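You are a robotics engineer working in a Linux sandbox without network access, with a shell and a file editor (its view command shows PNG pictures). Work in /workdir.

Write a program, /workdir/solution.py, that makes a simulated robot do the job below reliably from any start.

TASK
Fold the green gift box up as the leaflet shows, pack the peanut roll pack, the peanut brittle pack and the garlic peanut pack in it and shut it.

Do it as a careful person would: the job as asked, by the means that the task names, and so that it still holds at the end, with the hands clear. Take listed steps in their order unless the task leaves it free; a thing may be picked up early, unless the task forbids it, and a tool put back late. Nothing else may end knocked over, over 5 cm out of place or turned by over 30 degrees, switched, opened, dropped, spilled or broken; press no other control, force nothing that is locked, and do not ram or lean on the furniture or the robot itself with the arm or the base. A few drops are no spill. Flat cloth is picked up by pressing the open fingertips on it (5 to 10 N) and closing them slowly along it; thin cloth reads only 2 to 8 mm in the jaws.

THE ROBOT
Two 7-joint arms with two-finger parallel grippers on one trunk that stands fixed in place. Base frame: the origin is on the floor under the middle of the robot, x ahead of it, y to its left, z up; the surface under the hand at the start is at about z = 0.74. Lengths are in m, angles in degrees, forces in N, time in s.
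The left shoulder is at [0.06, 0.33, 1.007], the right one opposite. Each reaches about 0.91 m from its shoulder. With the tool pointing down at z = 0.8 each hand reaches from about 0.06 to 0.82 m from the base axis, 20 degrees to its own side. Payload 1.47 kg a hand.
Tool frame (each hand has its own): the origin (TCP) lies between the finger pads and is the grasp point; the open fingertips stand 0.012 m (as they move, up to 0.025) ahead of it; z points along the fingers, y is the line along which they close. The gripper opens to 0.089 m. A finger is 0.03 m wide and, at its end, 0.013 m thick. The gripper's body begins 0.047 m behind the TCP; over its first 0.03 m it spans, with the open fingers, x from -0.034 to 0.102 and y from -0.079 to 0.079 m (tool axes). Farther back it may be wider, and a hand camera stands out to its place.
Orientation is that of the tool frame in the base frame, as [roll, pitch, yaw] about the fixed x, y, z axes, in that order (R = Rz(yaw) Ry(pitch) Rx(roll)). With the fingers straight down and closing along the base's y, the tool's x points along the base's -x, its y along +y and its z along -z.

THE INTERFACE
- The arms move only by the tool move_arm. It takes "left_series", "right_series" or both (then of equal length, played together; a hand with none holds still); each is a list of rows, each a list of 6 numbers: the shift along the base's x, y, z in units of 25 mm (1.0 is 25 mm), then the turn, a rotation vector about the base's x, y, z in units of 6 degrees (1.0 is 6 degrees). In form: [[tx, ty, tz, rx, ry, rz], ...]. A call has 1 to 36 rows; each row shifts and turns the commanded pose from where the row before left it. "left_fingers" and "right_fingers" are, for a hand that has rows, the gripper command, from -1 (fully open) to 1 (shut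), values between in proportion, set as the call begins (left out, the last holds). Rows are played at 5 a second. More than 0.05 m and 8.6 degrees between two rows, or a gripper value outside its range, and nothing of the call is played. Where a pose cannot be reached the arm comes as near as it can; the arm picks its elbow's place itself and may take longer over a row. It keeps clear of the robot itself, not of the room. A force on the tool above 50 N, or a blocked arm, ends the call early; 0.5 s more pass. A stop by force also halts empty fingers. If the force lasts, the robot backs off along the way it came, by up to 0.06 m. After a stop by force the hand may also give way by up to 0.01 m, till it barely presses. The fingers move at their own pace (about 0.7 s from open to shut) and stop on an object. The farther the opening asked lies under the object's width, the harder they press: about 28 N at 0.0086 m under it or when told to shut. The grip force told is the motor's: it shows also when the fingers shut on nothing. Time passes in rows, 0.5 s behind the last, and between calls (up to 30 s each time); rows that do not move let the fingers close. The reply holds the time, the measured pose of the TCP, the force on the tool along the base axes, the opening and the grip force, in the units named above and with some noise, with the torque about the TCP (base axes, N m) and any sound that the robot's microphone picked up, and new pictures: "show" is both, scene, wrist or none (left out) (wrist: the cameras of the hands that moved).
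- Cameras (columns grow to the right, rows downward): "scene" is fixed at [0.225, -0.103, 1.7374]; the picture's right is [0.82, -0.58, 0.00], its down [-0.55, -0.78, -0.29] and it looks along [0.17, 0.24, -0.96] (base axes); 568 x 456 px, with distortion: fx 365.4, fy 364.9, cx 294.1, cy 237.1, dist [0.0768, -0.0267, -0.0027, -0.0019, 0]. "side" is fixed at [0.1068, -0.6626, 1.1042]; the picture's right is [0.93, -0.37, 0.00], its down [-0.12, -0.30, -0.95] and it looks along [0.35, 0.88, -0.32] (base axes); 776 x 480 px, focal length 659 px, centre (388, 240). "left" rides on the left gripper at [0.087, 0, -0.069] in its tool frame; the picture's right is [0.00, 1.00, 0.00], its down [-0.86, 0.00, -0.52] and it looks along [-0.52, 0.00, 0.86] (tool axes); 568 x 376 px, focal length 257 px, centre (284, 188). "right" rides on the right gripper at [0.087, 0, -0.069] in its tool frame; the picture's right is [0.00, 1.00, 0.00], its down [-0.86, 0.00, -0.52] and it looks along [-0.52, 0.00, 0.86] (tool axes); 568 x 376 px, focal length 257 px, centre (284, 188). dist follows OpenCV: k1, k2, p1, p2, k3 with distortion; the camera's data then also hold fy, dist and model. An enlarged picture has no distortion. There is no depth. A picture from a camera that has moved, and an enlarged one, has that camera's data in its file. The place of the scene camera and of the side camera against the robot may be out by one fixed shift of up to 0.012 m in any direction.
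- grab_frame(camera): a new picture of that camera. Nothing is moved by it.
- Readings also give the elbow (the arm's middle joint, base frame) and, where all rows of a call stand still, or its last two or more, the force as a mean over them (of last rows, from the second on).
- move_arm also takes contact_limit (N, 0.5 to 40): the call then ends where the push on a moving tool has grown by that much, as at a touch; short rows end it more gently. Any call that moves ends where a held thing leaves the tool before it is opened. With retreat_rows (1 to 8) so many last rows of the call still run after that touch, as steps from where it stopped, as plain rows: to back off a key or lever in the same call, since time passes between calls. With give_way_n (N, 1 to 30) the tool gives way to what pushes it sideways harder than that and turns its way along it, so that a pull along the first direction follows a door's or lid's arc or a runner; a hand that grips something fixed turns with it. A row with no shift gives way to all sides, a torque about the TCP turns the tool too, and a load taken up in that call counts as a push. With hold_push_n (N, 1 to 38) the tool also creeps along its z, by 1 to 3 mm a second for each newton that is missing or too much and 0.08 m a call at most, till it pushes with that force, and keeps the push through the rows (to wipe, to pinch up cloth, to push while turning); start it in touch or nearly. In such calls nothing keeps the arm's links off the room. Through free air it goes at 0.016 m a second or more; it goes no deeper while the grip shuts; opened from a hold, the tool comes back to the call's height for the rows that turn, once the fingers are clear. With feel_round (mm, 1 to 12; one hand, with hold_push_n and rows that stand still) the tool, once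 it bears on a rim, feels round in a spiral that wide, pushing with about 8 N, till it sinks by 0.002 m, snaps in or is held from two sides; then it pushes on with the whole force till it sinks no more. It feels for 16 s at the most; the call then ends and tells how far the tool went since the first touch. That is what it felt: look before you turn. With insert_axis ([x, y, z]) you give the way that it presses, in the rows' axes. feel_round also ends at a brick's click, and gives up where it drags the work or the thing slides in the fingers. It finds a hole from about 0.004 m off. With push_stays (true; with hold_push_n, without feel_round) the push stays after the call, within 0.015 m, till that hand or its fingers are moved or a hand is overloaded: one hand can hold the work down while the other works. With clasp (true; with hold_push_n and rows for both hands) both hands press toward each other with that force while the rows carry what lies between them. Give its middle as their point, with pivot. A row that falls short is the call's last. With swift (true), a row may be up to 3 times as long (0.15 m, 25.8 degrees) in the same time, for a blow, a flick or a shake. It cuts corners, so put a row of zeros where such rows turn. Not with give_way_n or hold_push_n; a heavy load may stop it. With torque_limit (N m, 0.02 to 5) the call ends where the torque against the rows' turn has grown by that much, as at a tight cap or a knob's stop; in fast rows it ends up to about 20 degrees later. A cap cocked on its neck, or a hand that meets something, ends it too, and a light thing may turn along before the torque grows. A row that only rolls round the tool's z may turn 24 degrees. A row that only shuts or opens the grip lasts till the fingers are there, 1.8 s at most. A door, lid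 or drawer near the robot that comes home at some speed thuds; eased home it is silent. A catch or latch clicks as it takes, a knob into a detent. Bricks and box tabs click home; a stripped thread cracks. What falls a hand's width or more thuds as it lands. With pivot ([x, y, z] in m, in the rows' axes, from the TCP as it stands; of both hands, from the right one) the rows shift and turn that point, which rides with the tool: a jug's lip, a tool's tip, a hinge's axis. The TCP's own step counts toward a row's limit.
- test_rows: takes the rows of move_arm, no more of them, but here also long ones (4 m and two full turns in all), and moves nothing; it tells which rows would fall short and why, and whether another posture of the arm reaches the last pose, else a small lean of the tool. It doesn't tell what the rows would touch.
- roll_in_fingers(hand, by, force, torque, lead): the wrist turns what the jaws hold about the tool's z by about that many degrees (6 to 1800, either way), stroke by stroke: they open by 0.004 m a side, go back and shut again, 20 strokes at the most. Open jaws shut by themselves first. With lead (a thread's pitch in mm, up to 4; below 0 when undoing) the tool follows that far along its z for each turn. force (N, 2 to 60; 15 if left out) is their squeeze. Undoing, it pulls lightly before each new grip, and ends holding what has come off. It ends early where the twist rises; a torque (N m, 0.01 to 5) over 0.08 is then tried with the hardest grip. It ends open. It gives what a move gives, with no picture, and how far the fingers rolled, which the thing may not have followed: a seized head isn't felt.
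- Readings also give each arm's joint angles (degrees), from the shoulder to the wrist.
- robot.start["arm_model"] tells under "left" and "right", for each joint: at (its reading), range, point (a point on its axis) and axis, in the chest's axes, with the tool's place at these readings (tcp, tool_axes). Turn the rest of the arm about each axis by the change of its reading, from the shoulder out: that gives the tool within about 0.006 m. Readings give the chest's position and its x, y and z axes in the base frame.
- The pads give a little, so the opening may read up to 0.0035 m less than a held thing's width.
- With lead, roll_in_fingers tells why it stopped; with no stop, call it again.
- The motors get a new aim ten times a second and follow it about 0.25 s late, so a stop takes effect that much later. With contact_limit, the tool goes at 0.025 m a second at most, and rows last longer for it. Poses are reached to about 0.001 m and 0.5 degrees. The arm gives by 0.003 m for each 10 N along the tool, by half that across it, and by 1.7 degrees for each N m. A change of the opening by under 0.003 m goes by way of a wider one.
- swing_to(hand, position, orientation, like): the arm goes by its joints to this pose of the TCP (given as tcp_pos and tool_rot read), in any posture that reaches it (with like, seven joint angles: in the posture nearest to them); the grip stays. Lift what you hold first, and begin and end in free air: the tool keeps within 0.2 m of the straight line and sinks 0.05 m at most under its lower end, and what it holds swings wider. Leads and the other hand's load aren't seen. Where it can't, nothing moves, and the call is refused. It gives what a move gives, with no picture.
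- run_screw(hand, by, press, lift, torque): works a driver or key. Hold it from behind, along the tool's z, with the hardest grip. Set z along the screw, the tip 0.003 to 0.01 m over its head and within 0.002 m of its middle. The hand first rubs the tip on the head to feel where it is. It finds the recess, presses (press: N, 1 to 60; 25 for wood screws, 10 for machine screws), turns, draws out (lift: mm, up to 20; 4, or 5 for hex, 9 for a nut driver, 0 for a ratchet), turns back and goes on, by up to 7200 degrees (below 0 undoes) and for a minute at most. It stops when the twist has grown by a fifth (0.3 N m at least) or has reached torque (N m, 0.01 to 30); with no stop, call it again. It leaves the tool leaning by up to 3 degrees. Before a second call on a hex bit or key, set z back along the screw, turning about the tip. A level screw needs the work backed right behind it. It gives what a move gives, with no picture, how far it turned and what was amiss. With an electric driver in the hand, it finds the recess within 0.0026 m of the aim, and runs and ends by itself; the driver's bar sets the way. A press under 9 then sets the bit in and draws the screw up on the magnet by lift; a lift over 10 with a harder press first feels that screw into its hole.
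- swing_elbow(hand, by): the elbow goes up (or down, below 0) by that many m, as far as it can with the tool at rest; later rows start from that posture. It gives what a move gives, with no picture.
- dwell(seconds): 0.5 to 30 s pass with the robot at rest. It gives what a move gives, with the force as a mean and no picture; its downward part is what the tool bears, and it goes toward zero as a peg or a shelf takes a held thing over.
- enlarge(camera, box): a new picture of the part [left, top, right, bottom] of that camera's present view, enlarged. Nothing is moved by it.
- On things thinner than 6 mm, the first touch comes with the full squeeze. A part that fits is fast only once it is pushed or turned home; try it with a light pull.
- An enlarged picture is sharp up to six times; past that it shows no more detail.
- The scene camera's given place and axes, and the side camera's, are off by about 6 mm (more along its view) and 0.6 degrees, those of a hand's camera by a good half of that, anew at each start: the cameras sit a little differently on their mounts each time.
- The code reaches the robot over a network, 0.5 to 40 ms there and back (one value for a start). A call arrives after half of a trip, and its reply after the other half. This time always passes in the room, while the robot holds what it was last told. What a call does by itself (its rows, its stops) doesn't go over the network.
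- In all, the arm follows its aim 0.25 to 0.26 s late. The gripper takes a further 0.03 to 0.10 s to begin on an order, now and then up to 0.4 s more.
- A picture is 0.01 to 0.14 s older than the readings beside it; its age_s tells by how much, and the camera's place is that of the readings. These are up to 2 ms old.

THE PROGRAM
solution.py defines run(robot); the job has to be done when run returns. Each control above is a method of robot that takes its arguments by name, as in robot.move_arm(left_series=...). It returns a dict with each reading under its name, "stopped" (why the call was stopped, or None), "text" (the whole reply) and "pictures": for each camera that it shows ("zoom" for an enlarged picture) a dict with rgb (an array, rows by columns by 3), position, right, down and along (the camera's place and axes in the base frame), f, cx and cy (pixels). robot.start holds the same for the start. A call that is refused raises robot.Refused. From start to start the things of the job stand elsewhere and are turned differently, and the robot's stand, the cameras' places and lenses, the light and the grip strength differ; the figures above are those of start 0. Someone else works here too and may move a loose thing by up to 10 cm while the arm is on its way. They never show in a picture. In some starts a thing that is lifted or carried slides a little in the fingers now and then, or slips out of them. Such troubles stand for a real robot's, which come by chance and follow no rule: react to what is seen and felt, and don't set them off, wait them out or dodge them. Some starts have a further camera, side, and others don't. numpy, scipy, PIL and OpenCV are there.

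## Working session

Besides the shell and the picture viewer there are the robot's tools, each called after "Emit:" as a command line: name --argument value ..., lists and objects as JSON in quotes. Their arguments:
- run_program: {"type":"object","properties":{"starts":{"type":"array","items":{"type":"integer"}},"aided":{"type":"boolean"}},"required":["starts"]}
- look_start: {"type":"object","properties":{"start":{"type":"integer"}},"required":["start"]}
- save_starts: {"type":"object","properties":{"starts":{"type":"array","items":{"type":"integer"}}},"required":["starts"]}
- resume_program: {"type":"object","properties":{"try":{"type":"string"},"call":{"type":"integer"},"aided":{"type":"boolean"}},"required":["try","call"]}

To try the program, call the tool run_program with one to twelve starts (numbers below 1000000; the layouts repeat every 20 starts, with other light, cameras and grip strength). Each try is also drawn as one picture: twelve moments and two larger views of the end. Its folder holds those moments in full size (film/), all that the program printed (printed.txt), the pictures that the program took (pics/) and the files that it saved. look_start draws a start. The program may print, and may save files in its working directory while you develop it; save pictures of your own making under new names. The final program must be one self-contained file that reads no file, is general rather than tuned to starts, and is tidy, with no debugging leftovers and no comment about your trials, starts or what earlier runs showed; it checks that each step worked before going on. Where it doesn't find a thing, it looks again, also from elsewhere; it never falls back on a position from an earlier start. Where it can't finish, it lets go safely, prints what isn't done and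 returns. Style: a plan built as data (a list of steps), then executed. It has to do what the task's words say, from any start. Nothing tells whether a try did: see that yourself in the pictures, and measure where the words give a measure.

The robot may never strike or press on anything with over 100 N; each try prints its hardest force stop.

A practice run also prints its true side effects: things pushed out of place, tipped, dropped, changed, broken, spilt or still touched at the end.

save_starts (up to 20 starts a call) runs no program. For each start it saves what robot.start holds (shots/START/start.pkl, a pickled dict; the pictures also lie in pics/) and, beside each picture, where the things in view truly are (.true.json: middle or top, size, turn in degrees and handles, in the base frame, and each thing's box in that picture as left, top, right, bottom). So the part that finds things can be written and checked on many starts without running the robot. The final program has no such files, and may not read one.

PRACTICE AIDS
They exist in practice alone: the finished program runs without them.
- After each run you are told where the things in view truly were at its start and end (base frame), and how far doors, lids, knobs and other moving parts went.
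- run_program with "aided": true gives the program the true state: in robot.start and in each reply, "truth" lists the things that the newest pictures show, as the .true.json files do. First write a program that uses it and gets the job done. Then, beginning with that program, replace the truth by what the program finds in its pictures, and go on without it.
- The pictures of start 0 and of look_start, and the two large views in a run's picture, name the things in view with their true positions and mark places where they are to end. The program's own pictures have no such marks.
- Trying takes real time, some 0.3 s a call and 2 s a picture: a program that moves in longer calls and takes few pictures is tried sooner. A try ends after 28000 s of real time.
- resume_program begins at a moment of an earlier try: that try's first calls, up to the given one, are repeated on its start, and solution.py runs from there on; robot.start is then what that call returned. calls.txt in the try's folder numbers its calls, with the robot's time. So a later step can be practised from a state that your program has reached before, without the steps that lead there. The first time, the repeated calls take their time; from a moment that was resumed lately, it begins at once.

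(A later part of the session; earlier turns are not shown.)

```bash
cd /workdir; ls; ls dev runs v; cat dev/lib0.py
```

```text
dev
pics
runs
shots
solution.py
start0
v
dev:
e1.py
e10.py
e11.py
e2.py
e3.py
e4.py
e5.py
e6.py
e7.py
e8.py
e9.py
lib0.py
mont.py
top.py

runs:
002_start7
003_start7
004_start5
005_start5
006_start5
007_start5
008_start5
009_start5
010_start5
011_start5
012_start5
013_start5
014_start5
015_start5

v:
leaf.png
m.png
scenes0.png
scenes1.png
sides.png
top.png
import json, time
import numpy as np
from PIL import Image
from scipy.spatial.transform import Rotation as Rot
np.set_printoptions(precision=4,suppress=True,linewidth=200)
def rz(a): return Rot.from_euler('z',a,degrees=True).as_matrix()
def ry(a): return Rot.from_euler('y',a,degrees=True).as_matrix()
def rx(a): return Rot.from_euler('x',a,degrees=True).as_matrix()
DOWN=np.diag([-1.,1,-1])
V=lambda *a: np.array(a,float)
class Rig:
    def __init__(s,robot):
        s.r=robot; s.last=robot.start; s.cmd={}; s.T={}; s.n=0; s.cams={k:v for k,v in robot.start.get('pictures',{}).items() if k in ('side','scene')}
        for h in ('left','right'): s.cmd[h]=s.pose(h)
        s.note(robot.start)
    def note(s,r):
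        for t in r.get('truth') or []: s.T[t['name'].replace('green gift box ','')]=t
    def pose(s,h):
        return np.array(s.last[h+'_tcp_pos']),Rot.from_euler('xyz',s.last[h+'_tool_rot'],degrees=True).as_matrix()
    def F(s,h): return np.array(s.last[h+'_ft_force'])
    def rows(s,h,way,n):
        p,R=s.cmd[h]; out=[]
        for (q,Q),k in zip(way,n):
            w=Rot.from_matrix(Q@R.T).as_rotvec(degrees=True)
            out+=[list(np.r_[(q-p)/k/0.025,w/k/6])]*k
            p,R=q,Q
        return out
    def go(s,left=None,right=None,v=0.03,w=7.5,lf=None,rf=None,**kw):
        for h in ('left','right'):
            if np.linalg.norm(s.F(h))<1.8 and np.linalg.norm(s.pose(h)[0]-s.cmd[h][0])>0.005: print('   !! off',h,s.pose(h)[0]-s.cmd[h][0])
        W={h:(x if isinstance(x,list) else [x]) for h,x in (('left',left),('right',right)) if x is not None}
        m=max(len(x) for x in W.values())
        n=[1]*m
        for h in W:
            W[h]=W[h]+[W[h][-1]]*(m-len(W[h]))
            p,R=s.cmd[h]
            for i,(q,Q) in enumerate(W[h]):
                n[i]=max(n[i],int(np.ceil(np.linalg.norm(q-p)/v-1e-6)),int(np.ceil(np.degrees(Rot.from_matrix(Q@R.T).magnitude())/w-1e-6)))
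                p,R=q,Q
        rows={h:s.rows(h,W[h],n) for h in W}
        N=sum(n)
        for a in range(0,N,36):
            k=dict(kw)
            for h in W: k[h+'_series']=[[float(x) for x in r] for r in rows[h][a:a+36]]
            if lf is not None: k['left_fingers']=lf
            if rf is not None: k['right_fingers']=rf
            s.last=s.r.move_arm(**k); s.note(s.last)
            extra=[l for l in s.last['text'].split('\n') if not l.startswith(('clock','left_','right_','chest','left joints','right joints','truth')) and 'as much as was asked' not in l]
            if extra: print('   !!',' | '.join(extra)[:300])
            if 'out of reach' in s.last['text']: raise RuntimeError('short')
            if s.last['stopped']:
                for h in W: s.cmd[h]=s.pose(h)
                if 'left the tool' in s.last['stopped'] and m==1: return s.go(left,right,v,w,**kw)
                return s.last['stopped']
        for h in W: s.cmd[h]=W[h][-1]
        if 'hold_push_n' in kw:
            for h in W: s.cmd[h]=s.pose(h)
    def grip(s,h,g):
        s.last=s.r.move_arm(**{h+'_series':[[0]*6],h+'_fingers':g})
    def snap(s,cam,name,box=None):
        r=s.r.enlarge(camera=cam,box=box) if box is not None else s.r.grab_frame(camera=cam)
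        p=r['pictures']['zoom' if box is not None else cam]; s.note(r)
        Image.fromarray(p['rgb']).save('%s.png'%name)
        json.dump({k:(v.tolist() if hasattr(v,'tolist') else v) for k,v in p.items() if k!='rgb'},open(name+'.json','w'))
        return p
    def zoom(s,cam,name,P,half):
        if cam not in s.cams: s.cams[cam]=s.r.grab_frame(camera=cam)['pictures'][cam]
        c=s.cams[cam]
        d=np.array(P)-c['position']; z=d@c['along']
        u=c['cx']+c['f']*(d@c['right'])/z; v=c['cy']+c['f']*(d@c['down'])/z; k=c['f']*half/z
        H,Wd=c['rgb'].shape[:2]
        return s.snap(cam,name,[int(max(0,u-k*Wd/H)),int(max(0,v-k)),int(min(Wd,u+k*Wd/H)),int(min(H,v+k))])
    def angles(s):
        return {k:t['now'] for k,t in s.T.items() if 'now' in t and abs(t['now'])>0.3}
    def say(s,tag,h):
        print(tag,h,'cmd',s.cmd[h][0],'pos',s.pose(h)[0],'F',s.F(h),'w',s.last[h+'_gripper_width'],(s.last['stopped'] or '')[:60].replace('the force on the tool changed','touch'))
PIV={'back wall':(0,.0535),'front wall':(0,-.0535),'left outer wall':(-.0933,0),'right outer wall':(.0933,0)}
FLAT={'left back ear':(-.091,.0823),'right back ear':(.091,.0823),'left front ear':(-.091,-.0823),'right front ear':(.091,-.0823),'lid':(0,.1104),'left wall top':(-.1503,0),'right wall top':(.1503,0),'tuck flap':(0,.215)}
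def boxpose(g):
    A=[(0,0)];B=[g.T['green gift box']['centre'][:2]]
    for k,p in PIV.items():
        if k in g.T: A.append(p);B.append(g.T[k]['pivot'][:2])
    for k,p in FLAT.items():
        if k in g.T and abs(g.T[k]['pivot'][2]-0.741)<0.0005: A.append(p);B.append(g.T[k]['pivot'][:2])
    A=np.array(A);B=np.array(B);a=A-A.mean(0);b=B-B.mean(0)
    yaw=np.degrees(np.arctan2((a[:,0]*b[:,1]-a[:,1]*b[:,0]).sum(),(a*b).sum()))
    R=rz(yaw); c=B.mean(0)-R[:2,:2]@A.mean(0)
    return np.r_[c,0.74],yaw
def tip(w):
    return float(np.interp(w,[0,0.011,0.022,0.040,0.055,0.070,0.080,0.089],[0.0244,0.0249,0.0248,0.0238,0.0220,0.0187,0.0158,0.0122]))
def gw(w): return float(np.clip(1-2*w/0.0889,-1,1))
```

View /workdir/start0/pics/000_scene.png

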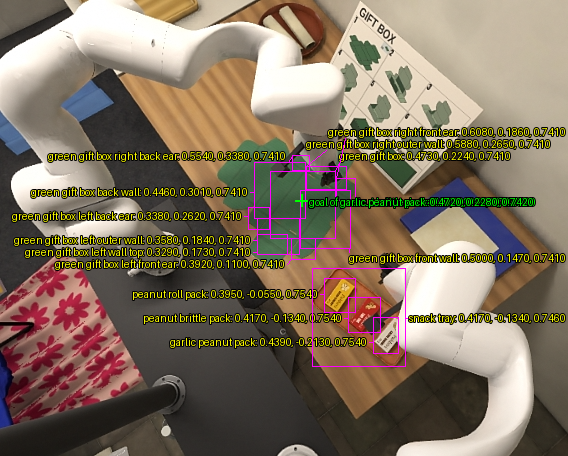

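View /workdir/v/leaf.png

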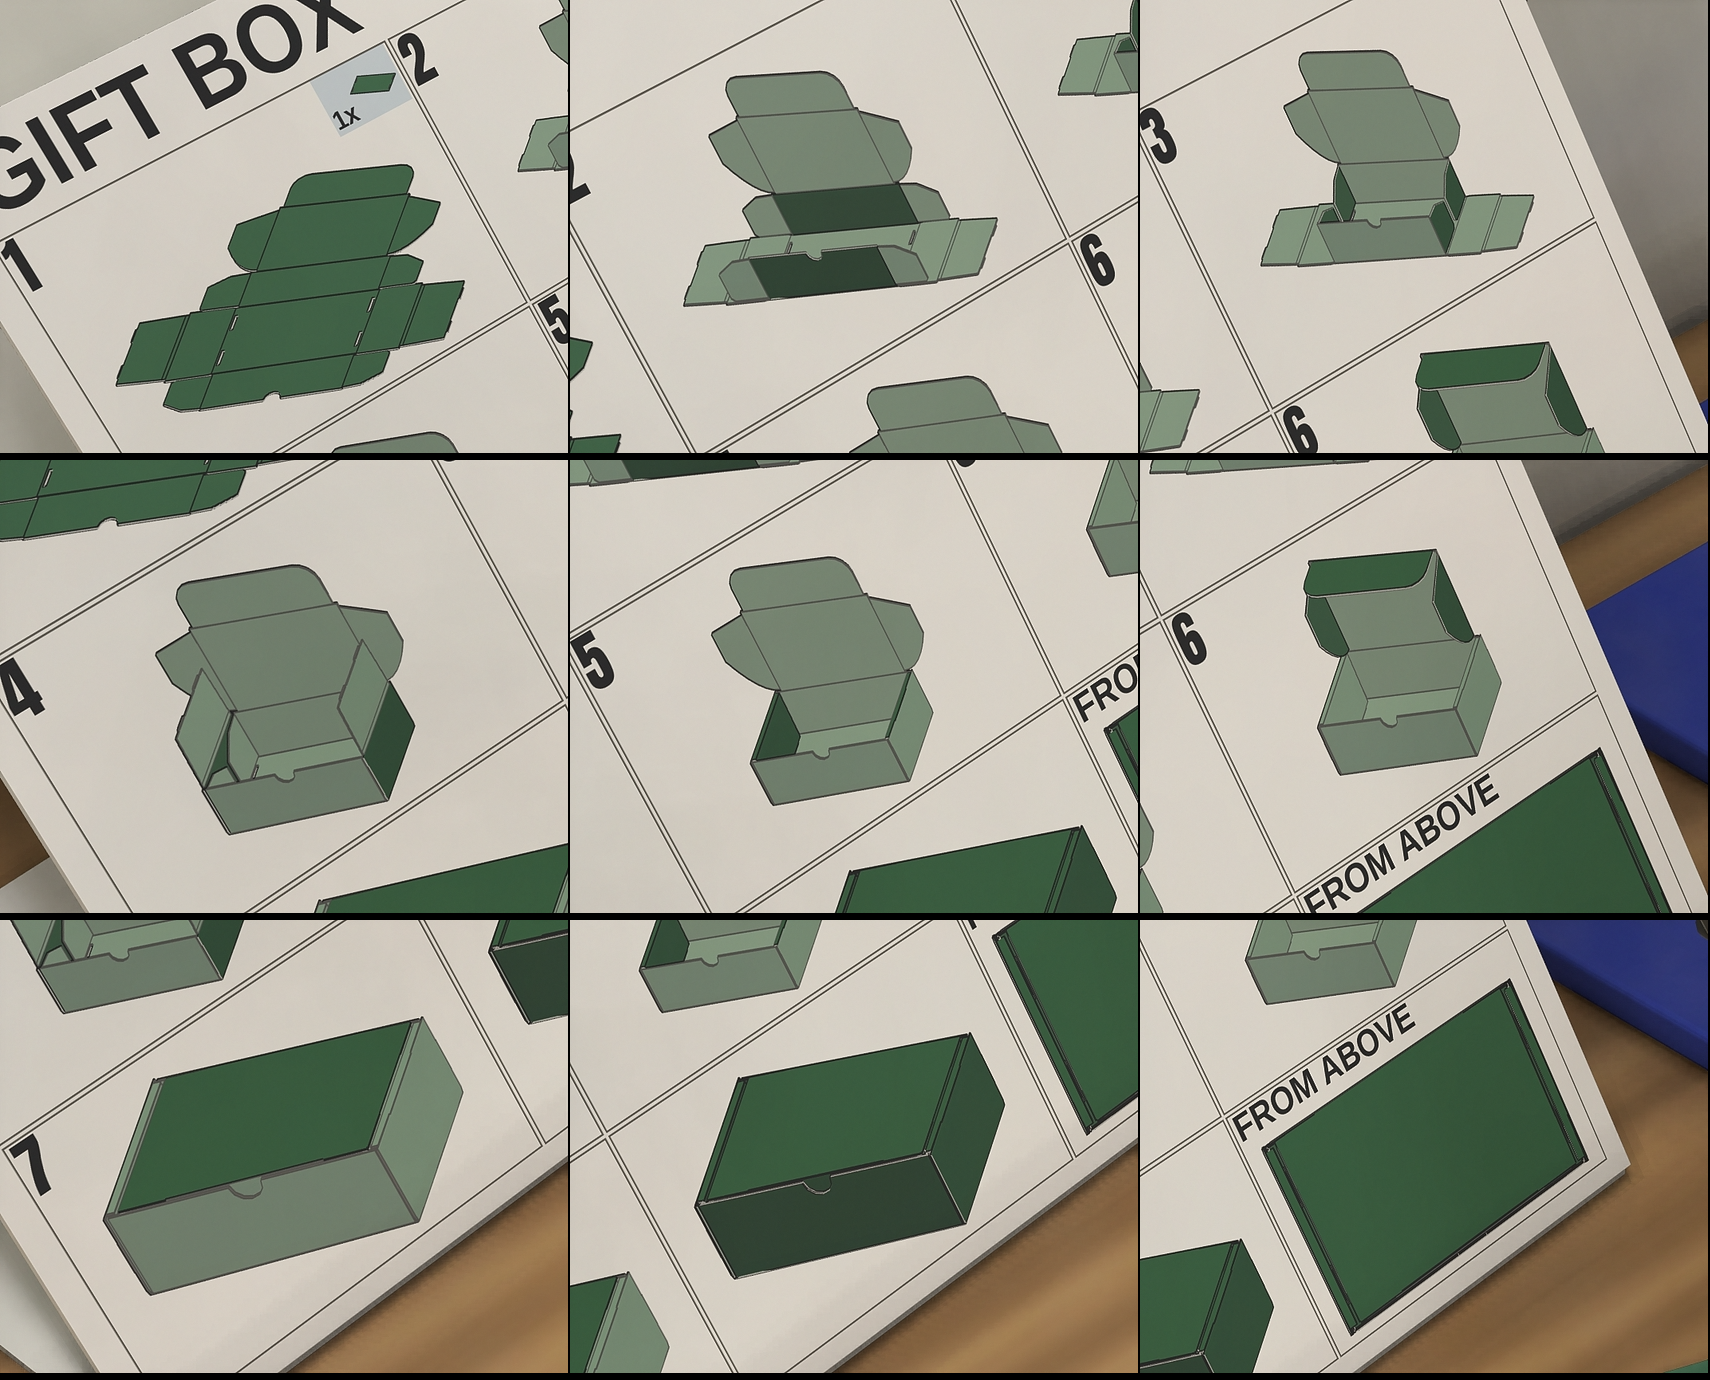

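```bash
cd /workdir; cat dev/e9.py; echo ------; cat dev/e7.py; echo -----; cat dev/e10.py; cat dev/mont.py; cat shots/5/pics/000_scene.true.json | head -c 3000
```

```text
def run(robot):
    g=Rig(robot)
    c,yaw=boxpose(g); print(c,yaw); B=rz(yaw)
    def look(name,half=0.12,P=V(0,-0.06,0.04)):
        g.T={}; g.zoom('side',name,c+B@P,half); print('  >',name,{k:v for k,v in g.angles().items() if abs(v)>1.5},*boxpose(g))
    def at(R,P,x=0.015): return (c+B@P-R@V(x,0,0.0244),R)
    RL=lambda a: B@ry(-a)@rz(180)@DOWN
    RR=lambda a: B@ry(a)@DOWN
    def both(x,z,a,**k): g.go(left=at(RL(a),V(-x,0,z)),right=at(RR(a),V(x,0,z)),**k)
    both(0.222,0.1,-2,lf=1,rf=1)
    both(0.222,0.01,-2)
    both(0.222,-0.0005,-2,v=0.003)
    both(0.2085,-0.0005,-2,v=0.003)
    c0,y0=c,yaw; L=[];R=[]
    for t in np.linspace(0,1,9)[1:]:
        c=c0+t*(V(0.375,0.12,0.74)-c0); B=rz(y0+t*(-90-y0)); L.append(at(RL(-2),V(-0.2085,0,-0.0005))); R.append(at(RR(-2),V(0.2085,0,-0.0005)))
    g.go(left=L,right=R,v=0.008)
    both(0.222,0.002,-2); both(0.222,0.15,0)
    look('moved',0.2); c,yaw=boxpose(g); B=rz(yaw)
    g.go(left=(V(0.45,0.25,0.92),rz(180)@DOWN),right=(V(0.3,-0.05,0.92),DOWN))
    RL=B@rx(-25)@rz(270)@DOWN
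    wl=0.06
    g.go(left=at(RL,V(0.0,0.045,0.1),0.015),lf=gw(wl))
    g.go(left=at(RL,V(0.0,0.045,0.008),0.015))
    g.go(left=at(RL,V(0.0,0.045,-0.02),0.015),contact_limit=3,v=0.003); g.say('touch','left')
    p=g.cmd['left'][0]; g.go(left=(p-V(0.003,0,0.012),RL)); g.say('hold','left')
    X=0.035
    RR=lambda a: B@rx(a)@rz(90)@DOWN
    f=lambda a,y,z: at(RR(a),V(X,y,z),-0.015)
    g.go(right=f(25,-0.125,0.1),rf=1)
    g.go(right=f(25,-0.125,-0.008))
    def push(a,r=0.047): return f(25,-0.0535-r*np.cos(np.radians(a)),r*np.sin(np.radians(a)))
    g.go(right=push(-9),v=0.01)
    a0=-9
    for A in (15,30,45,60,75,90,105,120,135):
        g.go(right=[push(a) for a in np.linspace(a0,A,6)[1:]]+[push(A)]*0,v=0.02); r=g.r.dwell(seconds=1); look('p%03d'%A); print('   F',B.T@r['right_ft_force'])
        a0=max(A-75,-3)
        g.go(right=[push(a) for a in np.linspace(A,a0,6)[1:]],v=0.02); look('r%03d'%A); c,yaw=boxpose(g); B=rz(yaw)
    for t in (5,30):
        g.r.dwell(seconds=t); look('w%d'%t)
------
def run(robot):
    g=Rig(robot)
    c,yaw=boxpose(g); print(c,yaw); B=rz(yaw)
    def look(name,half=0.12,P=V(0,-0.06,0.04)):
        g.T={}; g.zoom('side',name,c+B@P,half); print('  >',name,g.angles(),*boxpose(g))
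    def at(R,P,x=0.015): return (c+B@P-R@V(x,0,0.0244),R)
    RL=lambda a: B@ry(-a)@rz(180)@DOWN
    RR=lambda a: B@ry(a)@DOWN
    def both(x,z,a,**k): g.go(left=at(RL(a),V(-x,0,z)),right=at(RR(a),V(x,0,z)),**k)
    both(0.222,0.1,-2,lf=1,rf=1)
    both(0.222,0.01,-2)
    both(0.222,-0.001,-2,v=0.003); g.say('down','left'); g.say('down','right')
    for x in (0.212,0.209,0.206):
        both(x,-0.001,-2,v=0.003); g.say('in','left'); g.say('in','right')
    for a in (2,5,10,20,30):
        x=0.0933+0.113*np.cos(np.radians(a)); z=0.119*np.sin(np.radians(a))-0.003
        both(x,z,a-3,v=0.003,w=2); g.say('up','left'); g.say('up','right')
        look('c%02d'%a,0.2,V(0,0,0.04))
    both(0.24,z,27,v=0.005)
    look('c_free',0.2,V(0,0,0.04))
-----
def run(robot):
    g=Rig(robot)
    c,yaw=V(0.3778,0.1189,0.74),-89.87; B=rz(yaw)
    def look(name,half=0.12,P=V(0,-0.06,0.04)):
        g.T={}; g.zoom('side',name,c+B@P,half); print('  >',name,{k:v for k,v in g.angles().items() if abs(v)>1.5},*boxpose(g))
    def at(R,P,x=0.015): return (c+B@P-R@V(x,0,0.0244),R)
    X=0.035
    RR=lambda a: B@rx(a)@rz(90)@DOWN
    f=lambda a,y,z,x=-0.015: at(RR(a),V(X,y,z),x)
    def push(a,r=0.047,t=25,x=-0.015): return f(t,-0.0535-r*np.cos(np.radians(a)),r*np.sin(np.radians(a)),x)
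    g.go(right=[push(a) for a in (70,90,110,130,147)],v=0.02)
    g.go(left=(g.cmd['left'][0]+V(0.02,0,0.03),g.cmd['left'][1])); g.go(left=(V(0.55,0.35,0.95),g.cmd['left'][1]))
    for A in (178,):
        g.go(right=[f(0,-0.0535-0.045*np.cos(np.radians(A)),0.045*np.sin(np.radians(A))+0.0015,-0.005)],v=0.01); r=g.r.dwell(seconds=1); look('p%03d'%A); print('   F',B.T@r['right_ft_force'])
        g.go(right=[f(0,-0.03,0.04,0.015),f(0,-0.045,0.065,0.015)],v=0.01); look('r%03d'%A); c,yaw=boxpose(g); B=rz(yaw)
        break
    RL=B@rx(-25)@rz(270)@DOWN
    g.go(right=f(0,-0.07,0.1))
    g.go(left=[at(RL,V(0.0,0.08,0.1),0.015),at(RL,V(0.0,0.08,-0.004),0.015)])
    g.go(right=[f(20,-0.025,0.1,0.015),f(20,-0.025,0.052,0.015)])
    for A in (60,30,0,-15,-30):
        g.go(right=[push(a,0.05,20,0.015) for a in (A+20,A+10,A)],v=0.01); r=g.r.dwell(seconds=1); look('u%03d'%A); print('   F',B.T@r['right_ft_force'])
        g.go(right=[push(a,0.05,20,0.015) for a in np.linspace(A,min(A+70,105),5)],v=0.02); look('v%03d'%A)
import sys,glob
from PIL import Image, ImageDraw
# mont.py out cols width files...
out,cols,w=sys.argv[1],int(sys.argv[2]),int(sys.argv[3]); fs=sys.argv[4:]
ims=[Image.open(f).convert('RGB') for f in fs]
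ims=[i.resize((w,int(i.size[1]*w/i.size[0]))) for i in ims]
h=max(i.size[1] for i in ims)
W=Image.new('RGB',(w*cols,h*((len(ims)+cols-1)//cols)))
for k,(i,f) in enumerate(zip(ims,fs)):
    d=ImageDraw.Draw(i); t=f.split('/')[-1][:-4]; d.rectangle([0,0,7*len(t),12],fill='black'); d.text((2,0),t,fill='yellow'); W.paste(i,((k%cols)*w,(k//cols)*h))
W.save(out)
{"time_s": 0.0, "things": [{"name": "green gift box", "centre": [0.468, 0.118, 0.741], "size": [0.186, 0.107, 0.002], "yaw": -73.0, "tilt": 0, "foot_top_z": [0.74, 0.742], "box": [320, 218, 396, 269]}, {"name": "peanut roll pack", "centre": [0.457, -0.369, 0.754], "size": [0.084, 0.04, 0.02], "yaw": -22.0, "tilt": 0, "foot_top_z": [0.744, 0.764], "box": [172, 146, 208, 180]}, {"name": "green gift box inside", "top": [0.472, 0.119, 0.742], "size": [0.147, 0.081], "yaw": -73.0}, {"name": "peanut brittle pack", "centre": [0.491, -0.294, 0.754], "size": [0.084, 0.04, 0.02], "yaw": -25.0, "tilt": 0, "foot_top_z": [0.744, 0.764], "box": [192, 169, 229, 203]}, {"name": "garlic peanut pack", "centre": [0.524, -0.219, 0.754], "size": [0.084, 0.04, 0.02], "yaw": -28.0, "tilt": 0, "foot_top_z": [0.744, 0.764], "box": [213, 192, 249, 225]}, {"name": "green gift box front wall", "centre": [0.39, 0.095, 0.741], "moves": "turns", "axis": [-0.28, 0.96, 0.0], "pivot": [0.417, 0.103, 0.741], "now": 0.0, "shut_open": [90.0, 0.0], "box": [326, 198, 396, 227]}, {"name": "green gift box left outer wall", "centre": [0.433, 0.235, 0.741], "moves": "turns", "axis": [0.96, 0.28, 0.0], "pivot": [0.441, 0.208, 0.741], "now": -0.0, "shut_open": [90.0, 0.0], "box": [392, 230, 418, 272]}, {"name": "green gift box back wall", "centre": [0.547, 0.141, 0.741], "moves": "turns", "axis": [0.28, -0.96, 0.0], "pivot": [0.519, 0.133, 0.741], "now": -0.0, "shut_open":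 [90.0, 0.0], "box": [318, 259, 391, 291]}, {"name": "green gift box left front ear", "centre": [0.358, 0.205, 0.741], "handles": [[0.357, 0.223, 0.741]], "moves": "turns", "axis": [0.96, 0.28, 0.0], "pivot": [0.363, 0.182, 0.741], "now": -0.0, "shut_open": [90.0, 0.0]}, {"name": "green gift box left wall top", "centre": [0.424, 0.265, 0.741], "moves": "turns", "axis": [0.96, 0.28, 0.0], "pivot": [0.425, 0.262, 0.741], "now": 0.0, "shut_open": [90.0, 0.0], "box": [414, 233, 419, 271]}, {"name": "green gift box left back ear", "centre": [0.512, 0.251, 0.741], "handles": [[0.504, 0.267, 0.741]], "moves": "turns", "axis": [0.96, 0.28, 0.0], "pivot": [0.521, 0.229, 0.741], "now": 0.0, "shut_open": [90.0, 0.0], "box": [389, 270, 410, 291]}, {"name": "green gift box right outer wall", "centre": [0.503, 0.001, 0.741], "moves": "turns", "axis": [-0.96, -0.28, 0.0], "pivot": [0.494, 0.029, 0.741], "now": -0.0, "shut_open": [90.0, 0.0], "box": [297, 215, 325, 259]}, {"name": "green gift box right front ear", "centre": [0.423, -0.014, 0.741], "handles": [[0.432, -0.031, 0.741]], "moves": "turns", "axis": [-0.96, -0.28, 0.0], "pivot": [0.415, 0.007, 0.741], "now": -0.0, "shut_open": [90.0, 0.0], "box": [308, 197, 328, 218]}, {"name": "green gift box left inner wall", "centre": [0.416, 0.294, 0.741], "handles": [[0.41, 0.313, 0.741]], "moves": "turns", "axis": [0.96, 0.28, 0.0], "pivot": [0.424, 0.267, 0.741], "now": 0.0, "shut_open": [90.0, 0.0], "box": [416, 232, 442, 273]}, {"name": "snack tray", "centre": [0.491, -0.294, 0.746], "s
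```

```bash
cd /workdir; cat > dev/lib1.py <<'EOF'
import json, time
import numpy as np
from PIL import Image
from scipy.spatial.transform import Rotation as Rot
np.set_printoptions(precision=4,suppress=True,linewidth=200)
def rz(a): return Rot.from_euler('z',a,degrees=True).as_matrix()
DOWN=np.diag([1.,-1,-1])
V=lambda *a: np.array(a,float)
sin=lambda a: np.sin(np.radians(a)); cos=lambda a: np.cos(np.radians(a))
def tip(w): return float(np.interp(w,[0,0.011,0.022,0.040,0.055,0.070,0.080,0.089],[0.0244,0.0249,0.0248,0.0238,0.0220,0.0187,0.0158,0.0122]))
def gw(w): return float(np.clip(1-2*w/0.0889,-1,1))
def ori(az,lean): return Rot.from_rotvec([-lean[1],lean[0],0],degrees=True).as_matrix()@rz(az)@DOWN
MID={'left':-45.,'right':-322.}   # middle of the range of the camera's azimuth (base frame)
class Rig:
    def __init__(s,robot):
        s.r=robot; s.last=robot.start; s.cmd={}; s.T={}; s.cams={k:v for k,v in robot.start.get('pictures',{}).items() if k in ('side','scene')}
        s.note(robot.start); s.c=V(0,0,0.74); s.yaw=0.
        for h in ('left','right'): s.sync(h,MID[h])
    def note(s,r):
        for t in r.get('truth') or []: s.T[t['name'].replace('green gift box ','')]=t
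    def pose(s,h): return np.array(s.last[h+'_tcp_pos']),Rot.from_euler('xyz',s.last[h+'_tool_rot'],degrees=True).as_matrix()
    def sync(s,h,near=None):
        p,R=s.pose(h); u=-R[:,2]; n=np.hypot(u[0],u[1]); lean=u[:2]/max(n,1e-9)*np.degrees(np.arctan2(n,u[2]))
        x=Rot.from_rotvec([lean[1],-lean[0],0],degrees=True).apply(R[:,0]); az=np.degrees(np.arctan2(x[1],x[0]))
        near=s.cmd[h][1] if near is None else near
        s.cmd[h]=(p,near+(az-near+180)%360-180,lean)
    def F(s,h): return rz(-s.yaw)@np.array(s.last[h+'_ft_force'])
    def at(s,P,az,lean=(0,0),t=(0,0,0.0244)):
        B=rz(s.yaw); return (s.c+B@V(*P),az+s.yaw,B[:2,:2]@V(*lean),V(*t))
    def here(s,h,d=(0,0,0)):
        p,az,l=s.cmd[h]; return (p+rz(s.yaw)@V(*d),az,l,V(0,0,0))
    def where(s,h,t=(0,0,0.0244)):
        p,R=s.pose(h); return rz(-s.yaw)@(p+R@V(*t)-s.c)
    def go(s,left=None,right=None,v=0.03,w=7.5,lf=None,rf=None,**kw):
        W={h:(x if isinstance(x,list) else [x]) for h,x in (('left',left),('right',right)) if x is not None}
        m=max(len(x) for x in W.values()); seq={h:[s.cmd[h]] for h in W}; idx=[]
        for i in range(m):
            seg={}; n=1
            for h in W:
                p,az,l=seq[h][-1]; P,AZ,L,t=W[h][min(i,len(W[h])-1)]; P0=p+ori(az,l)@t
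                seg[h]=(P0,az,l,P,AZ,L,t)
                n=max(n,np.linalg.norm(P-P0)/v,np.linalg.norm(P-ori(AZ,L)@t-p)/0.04,np.hypot(AZ-az,np.linalg.norm(L-l)*1.3)/w)
            n=int(np.ceil(n-1e-6)); idx+=[i]*n
            for h,(P0,az,l,P,AZ,L,t) in seg.items():
                for k in np.arange(1,n+1)/n:
                    a=az+k*(AZ-az); e=l+k*(L-l); seq[h].append((P0+k*(P-P0)-ori(a,e)@t,a,e))
        rows={h:[[float(x) for x in np.r_[(b[0]-a[0])/0.025,Rot.from_matrix(ori(*b[1:])@ori(*a[1:]).T).as_rotvec(degrees=True)/6]] for a,b in zip(q,q[1:])] for h,q in seq.items()}
        for a in range(0,len(idx),36):
            k=dict(kw)
            for h in W: k[h+'_series']=rows[h][a:a+36]
            if lf is not None: k['left_fingers']=lf
            if rf is not None: k['right_fingers']=rf
            s.last=s.r.move_arm(**k); s.note(s.last)
            extra=[l for l in s.last['text'].split('\n') if not l.startswith(('clock','left_','right_','chest','left joints','right joints','truth')) and 'as much as was asked' not in l and 'force on the tool changed' not in l]
            if extra: print('   !!',' | '.join(extra)[:260])
            if 'out of reach' in s.last['text']: raise RuntimeError('short')
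            if s.last['stopped']:
                for h in W: s.cmd[h]=seq[h][min(a+18,len(idx))]; s.sync(h)
                if 'left the tool' in s.last['stopped']:
                    j=int(np.argmin([sum(np.linalg.norm(seq[h][i+1][0]-s.cmd[h][0]) for h in W) for i in range(a,min(a+36,len(idx)))]))+a
                    return s.go(**{h:W[h][min(idx[j],len(W[h])-1):] for h in W},v=v,w=w,**kw)
                return s.last['stopped']
        for h in W: s.cmd[h]=seq[h][-1]
        if 'hold_push_n' in kw:
            for h in W: s.sync(h)
    def grip(s,**k):
        s.last=s.r.move_arm(**{h+'_series':[[0]*6] for h in k},**{h+'_fingers':gw(w) for h,w in k.items()})
        extra=[l for l in s.last['text'].split('\n') if not l.startswith(('clock','left_','right_','chest','left joints','right joints','truth')) and 'as much as was asked' not in l]
        if extra: print('   !!',' | '.join(extra)[:260])
    def snap(s,cam,name,box=None):
        r=s.r.enlarge(camera=cam,box=box) if box is not None else s.r.grab_frame(camera=cam)
        p=r['pictures']['zoom' if box is not None else cam]; s.note(r)
        Image.fromarray(p['rgb']).save('%s.png'%name)
        json.dump({k:(v.tolist() if hasattr(v,'tolist') else v) for k,v in p.items() if k!='rgb'},open(name+'.json','w'))
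        return p
    def zoom(s,cam,name,P,half):
        if cam not in s.cams: s.cams[cam]=s.r.grab_frame(camera=cam)['pictures'][cam]
        c=s.cams[cam]
        d=np.array(P)-c['position']; z=d@c['along']
        u=c['cx']+c['f']*(d@c['right'])/z; v=c['cy']+c['f']*(d@c['down'])/z; k=c['f']*half/z
        H,Wd=c['rgb'].shape[:2]
        return s.snap(cam,name,[int(max(0,u-k*Wd/H)),int(max(0,v-k)),int(min(Wd,u+k*Wd/H)),int(min(H,v+k))])
    def look(s,name,P=(0,0.03,0.06),half=0.14,cam='side',fix=False):
        s.T={}; s.zoom(cam,name,s.c+rz(s.yaw)@V(*P),half)
        sh=lambda k: ''.join(x[0] for x in k.split()).upper() if ' ' in k else k
        A=' '.join('%s=%.0f'%(sh(k),t['now']) for k,t in sorted(s.T.items()) if abs(t.get('now',0))>1.5)
        try:
            c,yaw=boxpose(s); d=rz(-s.yaw)@(c-s.c)*1000; b=s.T['green gift box']
            print(' >',name,A,'| off %.1f %.1f yaw %.1f z %.0f tilt %s'%(d[0],d[1],(yaw-s.yaw+180)%360-180,(b['centre'][2]-.741)*1000,b.get('tilt')),'| F',*(np.round(s.F(h),1) for h in ('left','right')))
            if fix: s.c,s.yaw=c,yaw
        except KeyError: print(' >',name,A)
    def say(s,tag):
        print(tag,*('%s %s F%s w%.3f'%(h[0],np.round(s.where(h)*1000,1),np.round(s.F(h),1),s.last[h+'_gripper_width']) for h in ('left','right')))
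PIV={'back wall':(0,.0535),'front wall':(0,-.0535),'left outer wall':(-.0933,0),'right outer wall':(.0933,0)}
FLAT={'left back ear':(-.091,.0823),'right back ear':(.091,.0823),'left front ear':(-.091,-.0823),'right front ear':(.091,-.0823),'lid':(0,.1104),'left wall top':(-.1503,0),'right wall top':(.1503,0),'tuck flap':(0,.215)}
def boxpose(g):
    A=[(0,0)];B=[g.T['green gift box']['centre'][:2]]
    for k,p in PIV.items():
        if k in g.T: A.append(p);B.append(g.T[k]['pivot'][:2])
    for k,p in FLAT.items():
        if k in g.T and abs(g.T[k]['pivot'][2]-0.741)<0.0005: A.append(p);B.append(g.T[k]['pivot'][:2])
    A=np.array(A);B=np.array(B);a=A-A.mean(0);b=B-B.mean(0)
    yaw=np.degrees(np.arctan2((a[:,0]*b[:,1]-a[:,1]*b[:,0]).sum(),(a*b).sum()))
    R=rz(yaw); c=B.mean(0)-R[:2,:2]@A.mean(0)
    return np.r_[c,0.74],yaw
EOF
cat > dev/f1.py <<'EOF'
def run(robot):
    g=Rig(robot); g.c,g.yaw=boxpose(g)
    g.cmd['left']=(g.cmd['left'][0],-180.,g.cmd['left'][2]); g.sync('left')
    E=(0.015,0,0.0244)
    def sides(x,z,a=-2): return dict(left=g.at((-x,0,z),0,(-a,0),E),right=g.at((x,0,z),-180,(a,0),E))
    g.go(**sides(0.222,0.1),lf=1,rf=1); g.go(**sides(0.222,0.01)); g.go(**sides(0.222,-0.0005),v=0.003); g.go(**sides(0.2085,-0.0005),v=0.003)
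    c0,y0=g.c,g.yaw; L=[];R=[]
    for t in np.linspace(0,1,9)[1:]:
        g.c=c0+t*(V(0.44,0.12,0.74)-c0); g.yaw=y0+t*(-90-y0); d=sides(0.2085,-0.0005); L.append(d['left']); R.append(d['right'])
    g.go(left=L,right=R,v=0.008); g.go(**sides(0.222,0.002)); g.go(**sides(0.222,0.15,0))
    g.look('a_moved',fix=True); print(g.c,g.yaw)
    Fr=lambda y,z,a: g.at((0.03,y,z),-90,(0,-a),(-0.015,0,0.0244))
    Bk=lambda y,z,a: g.at((0.03,y,z),-90,(0,a),E)
    g.go(left=[g.at((-0.15,0.2,0.15),-45),Bk(0.277,0.1,-2)],right=[g.at((0.15,-0.1,0.15),-135),Fr(-0.12,0.1,-2)])
    g.go(left=Bk(0.277,0.01,-2),right=Fr(-0.12,0.01,-2))
    g.go(left=Bk(0.277,-0.0005,-2),right=Fr(-0.12,-0.0005,-2),v=0.003); g.say('down')
    g.go(left=Bk(0.2605,-0.0005,-2),right=Fr(-0.104,-0.0005,-2),v=0.003); g.say('clasp')
    way=[Fr(-0.0535-0.0565*np.sqrt(1-(z/0.0565)**2)+0.006,z,a) for z,a in ((0.002,3),(0.005,10),(0.010,20),(0.015,30))]
    g.go(right=way,v=0.003,w=4); g.look('b_lift',(0,-0.05,0.03),0.08)
    g.go(left=Bk(0.2655,-0.0005,-2),right=Fr(-0.085,0.016,30),v=0.004); g.look('c_push',(0,-0.05,0.03),0.08)
    arc=lambda th,a,r=0.045: Fr(-0.0535-r*cos(th)-0.001*sin(th),r*sin(th)-0.001*cos(th),a)
    g.go(right=[arc(th,max(0,30-(th-60)/2)) for th in (60,75,90,105,120,135)],v=0.008); g.look('d_135',(0,-0.05,0.03),0.08)
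    g.go(right=[arc(th,0) for th in (145,152)],v=0.004); g.look('e_152',(0,-0.05,0.03),0.08)
    g.go(right=[arc(th,min(20,max(0,30-(th-60)/2))) for th in (135,120,105,90,75,65)],v=0.008); g.look('f_rest',(0,-0.05,0.03),0.08)
    # back wall, first pass
    g.go(right=Fr(-0.08,0.002,0+1e-3) if 0 else Fr(-0.075,0.014,25)); g.go(right=Fr(-0.056,0.014,25),v=0.004)
    g.go(left=Bk(0.2605,-0.0005,-2),v=0.003); g.look('g_stop',(0,0.08,0.05),0.16)
EOF
cat dev/lib1.py dev/f1.py > solution.py
python3 - <<'EOF'
import json
for s in range(20):
    T=json.load(open(f'/workdir/shots/{s}/pics/000_scene.true.json'))['things']
    b=[t for t in T if t['name']=='green gift box']
    print(s,b[0]['centre'] if b else None,b[0]['yaw'] if b else None,end=' | ')
EOF
```

```text
0 [0.473, 0.224, 0.741] 19.0 | 1 [0.328, 0.211, 0.741] -109.0 | 2 [0.407, 0.302, 0.741] -94.0 | 3 [0.397, 0.196, 0.741] -76.0 | 4 [0.463, 0.094, 0.741] -110.0 | 5 [0.468, 0.118, 0.741] -73.0 | 6 [0.429, 0.165, 0.741] -49.0 | 7 [0.406, 0.18, 0.741] -23.0 | 8 [0.563, 0.14, 0.741] -26.0 | 9 [0.54, 0.117, 0.741] -52.0 | 10 [0.4, 0.122, 0.741] -27.0 | 11 [0.377, 0.042, 0.741] -56.0 | 12 [0.438, 0.211, 0.741] 27.0 | 13 [0.382, -0.005, 0.741] -121.0 | 14 [0.393, 0.303, 0.741] -46.0 | 15 [0.422, 0.135, 0.741] -35.0 | 16 [0.371, 0.064, 0.741] -79.0 | 17 [0.363, 0.29, 0.741] -78.0 | 18 [0.442, 0.178, 0.741] -114.0 | 19 [0.452, 0.217, 0.741] -35.0 | 
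```

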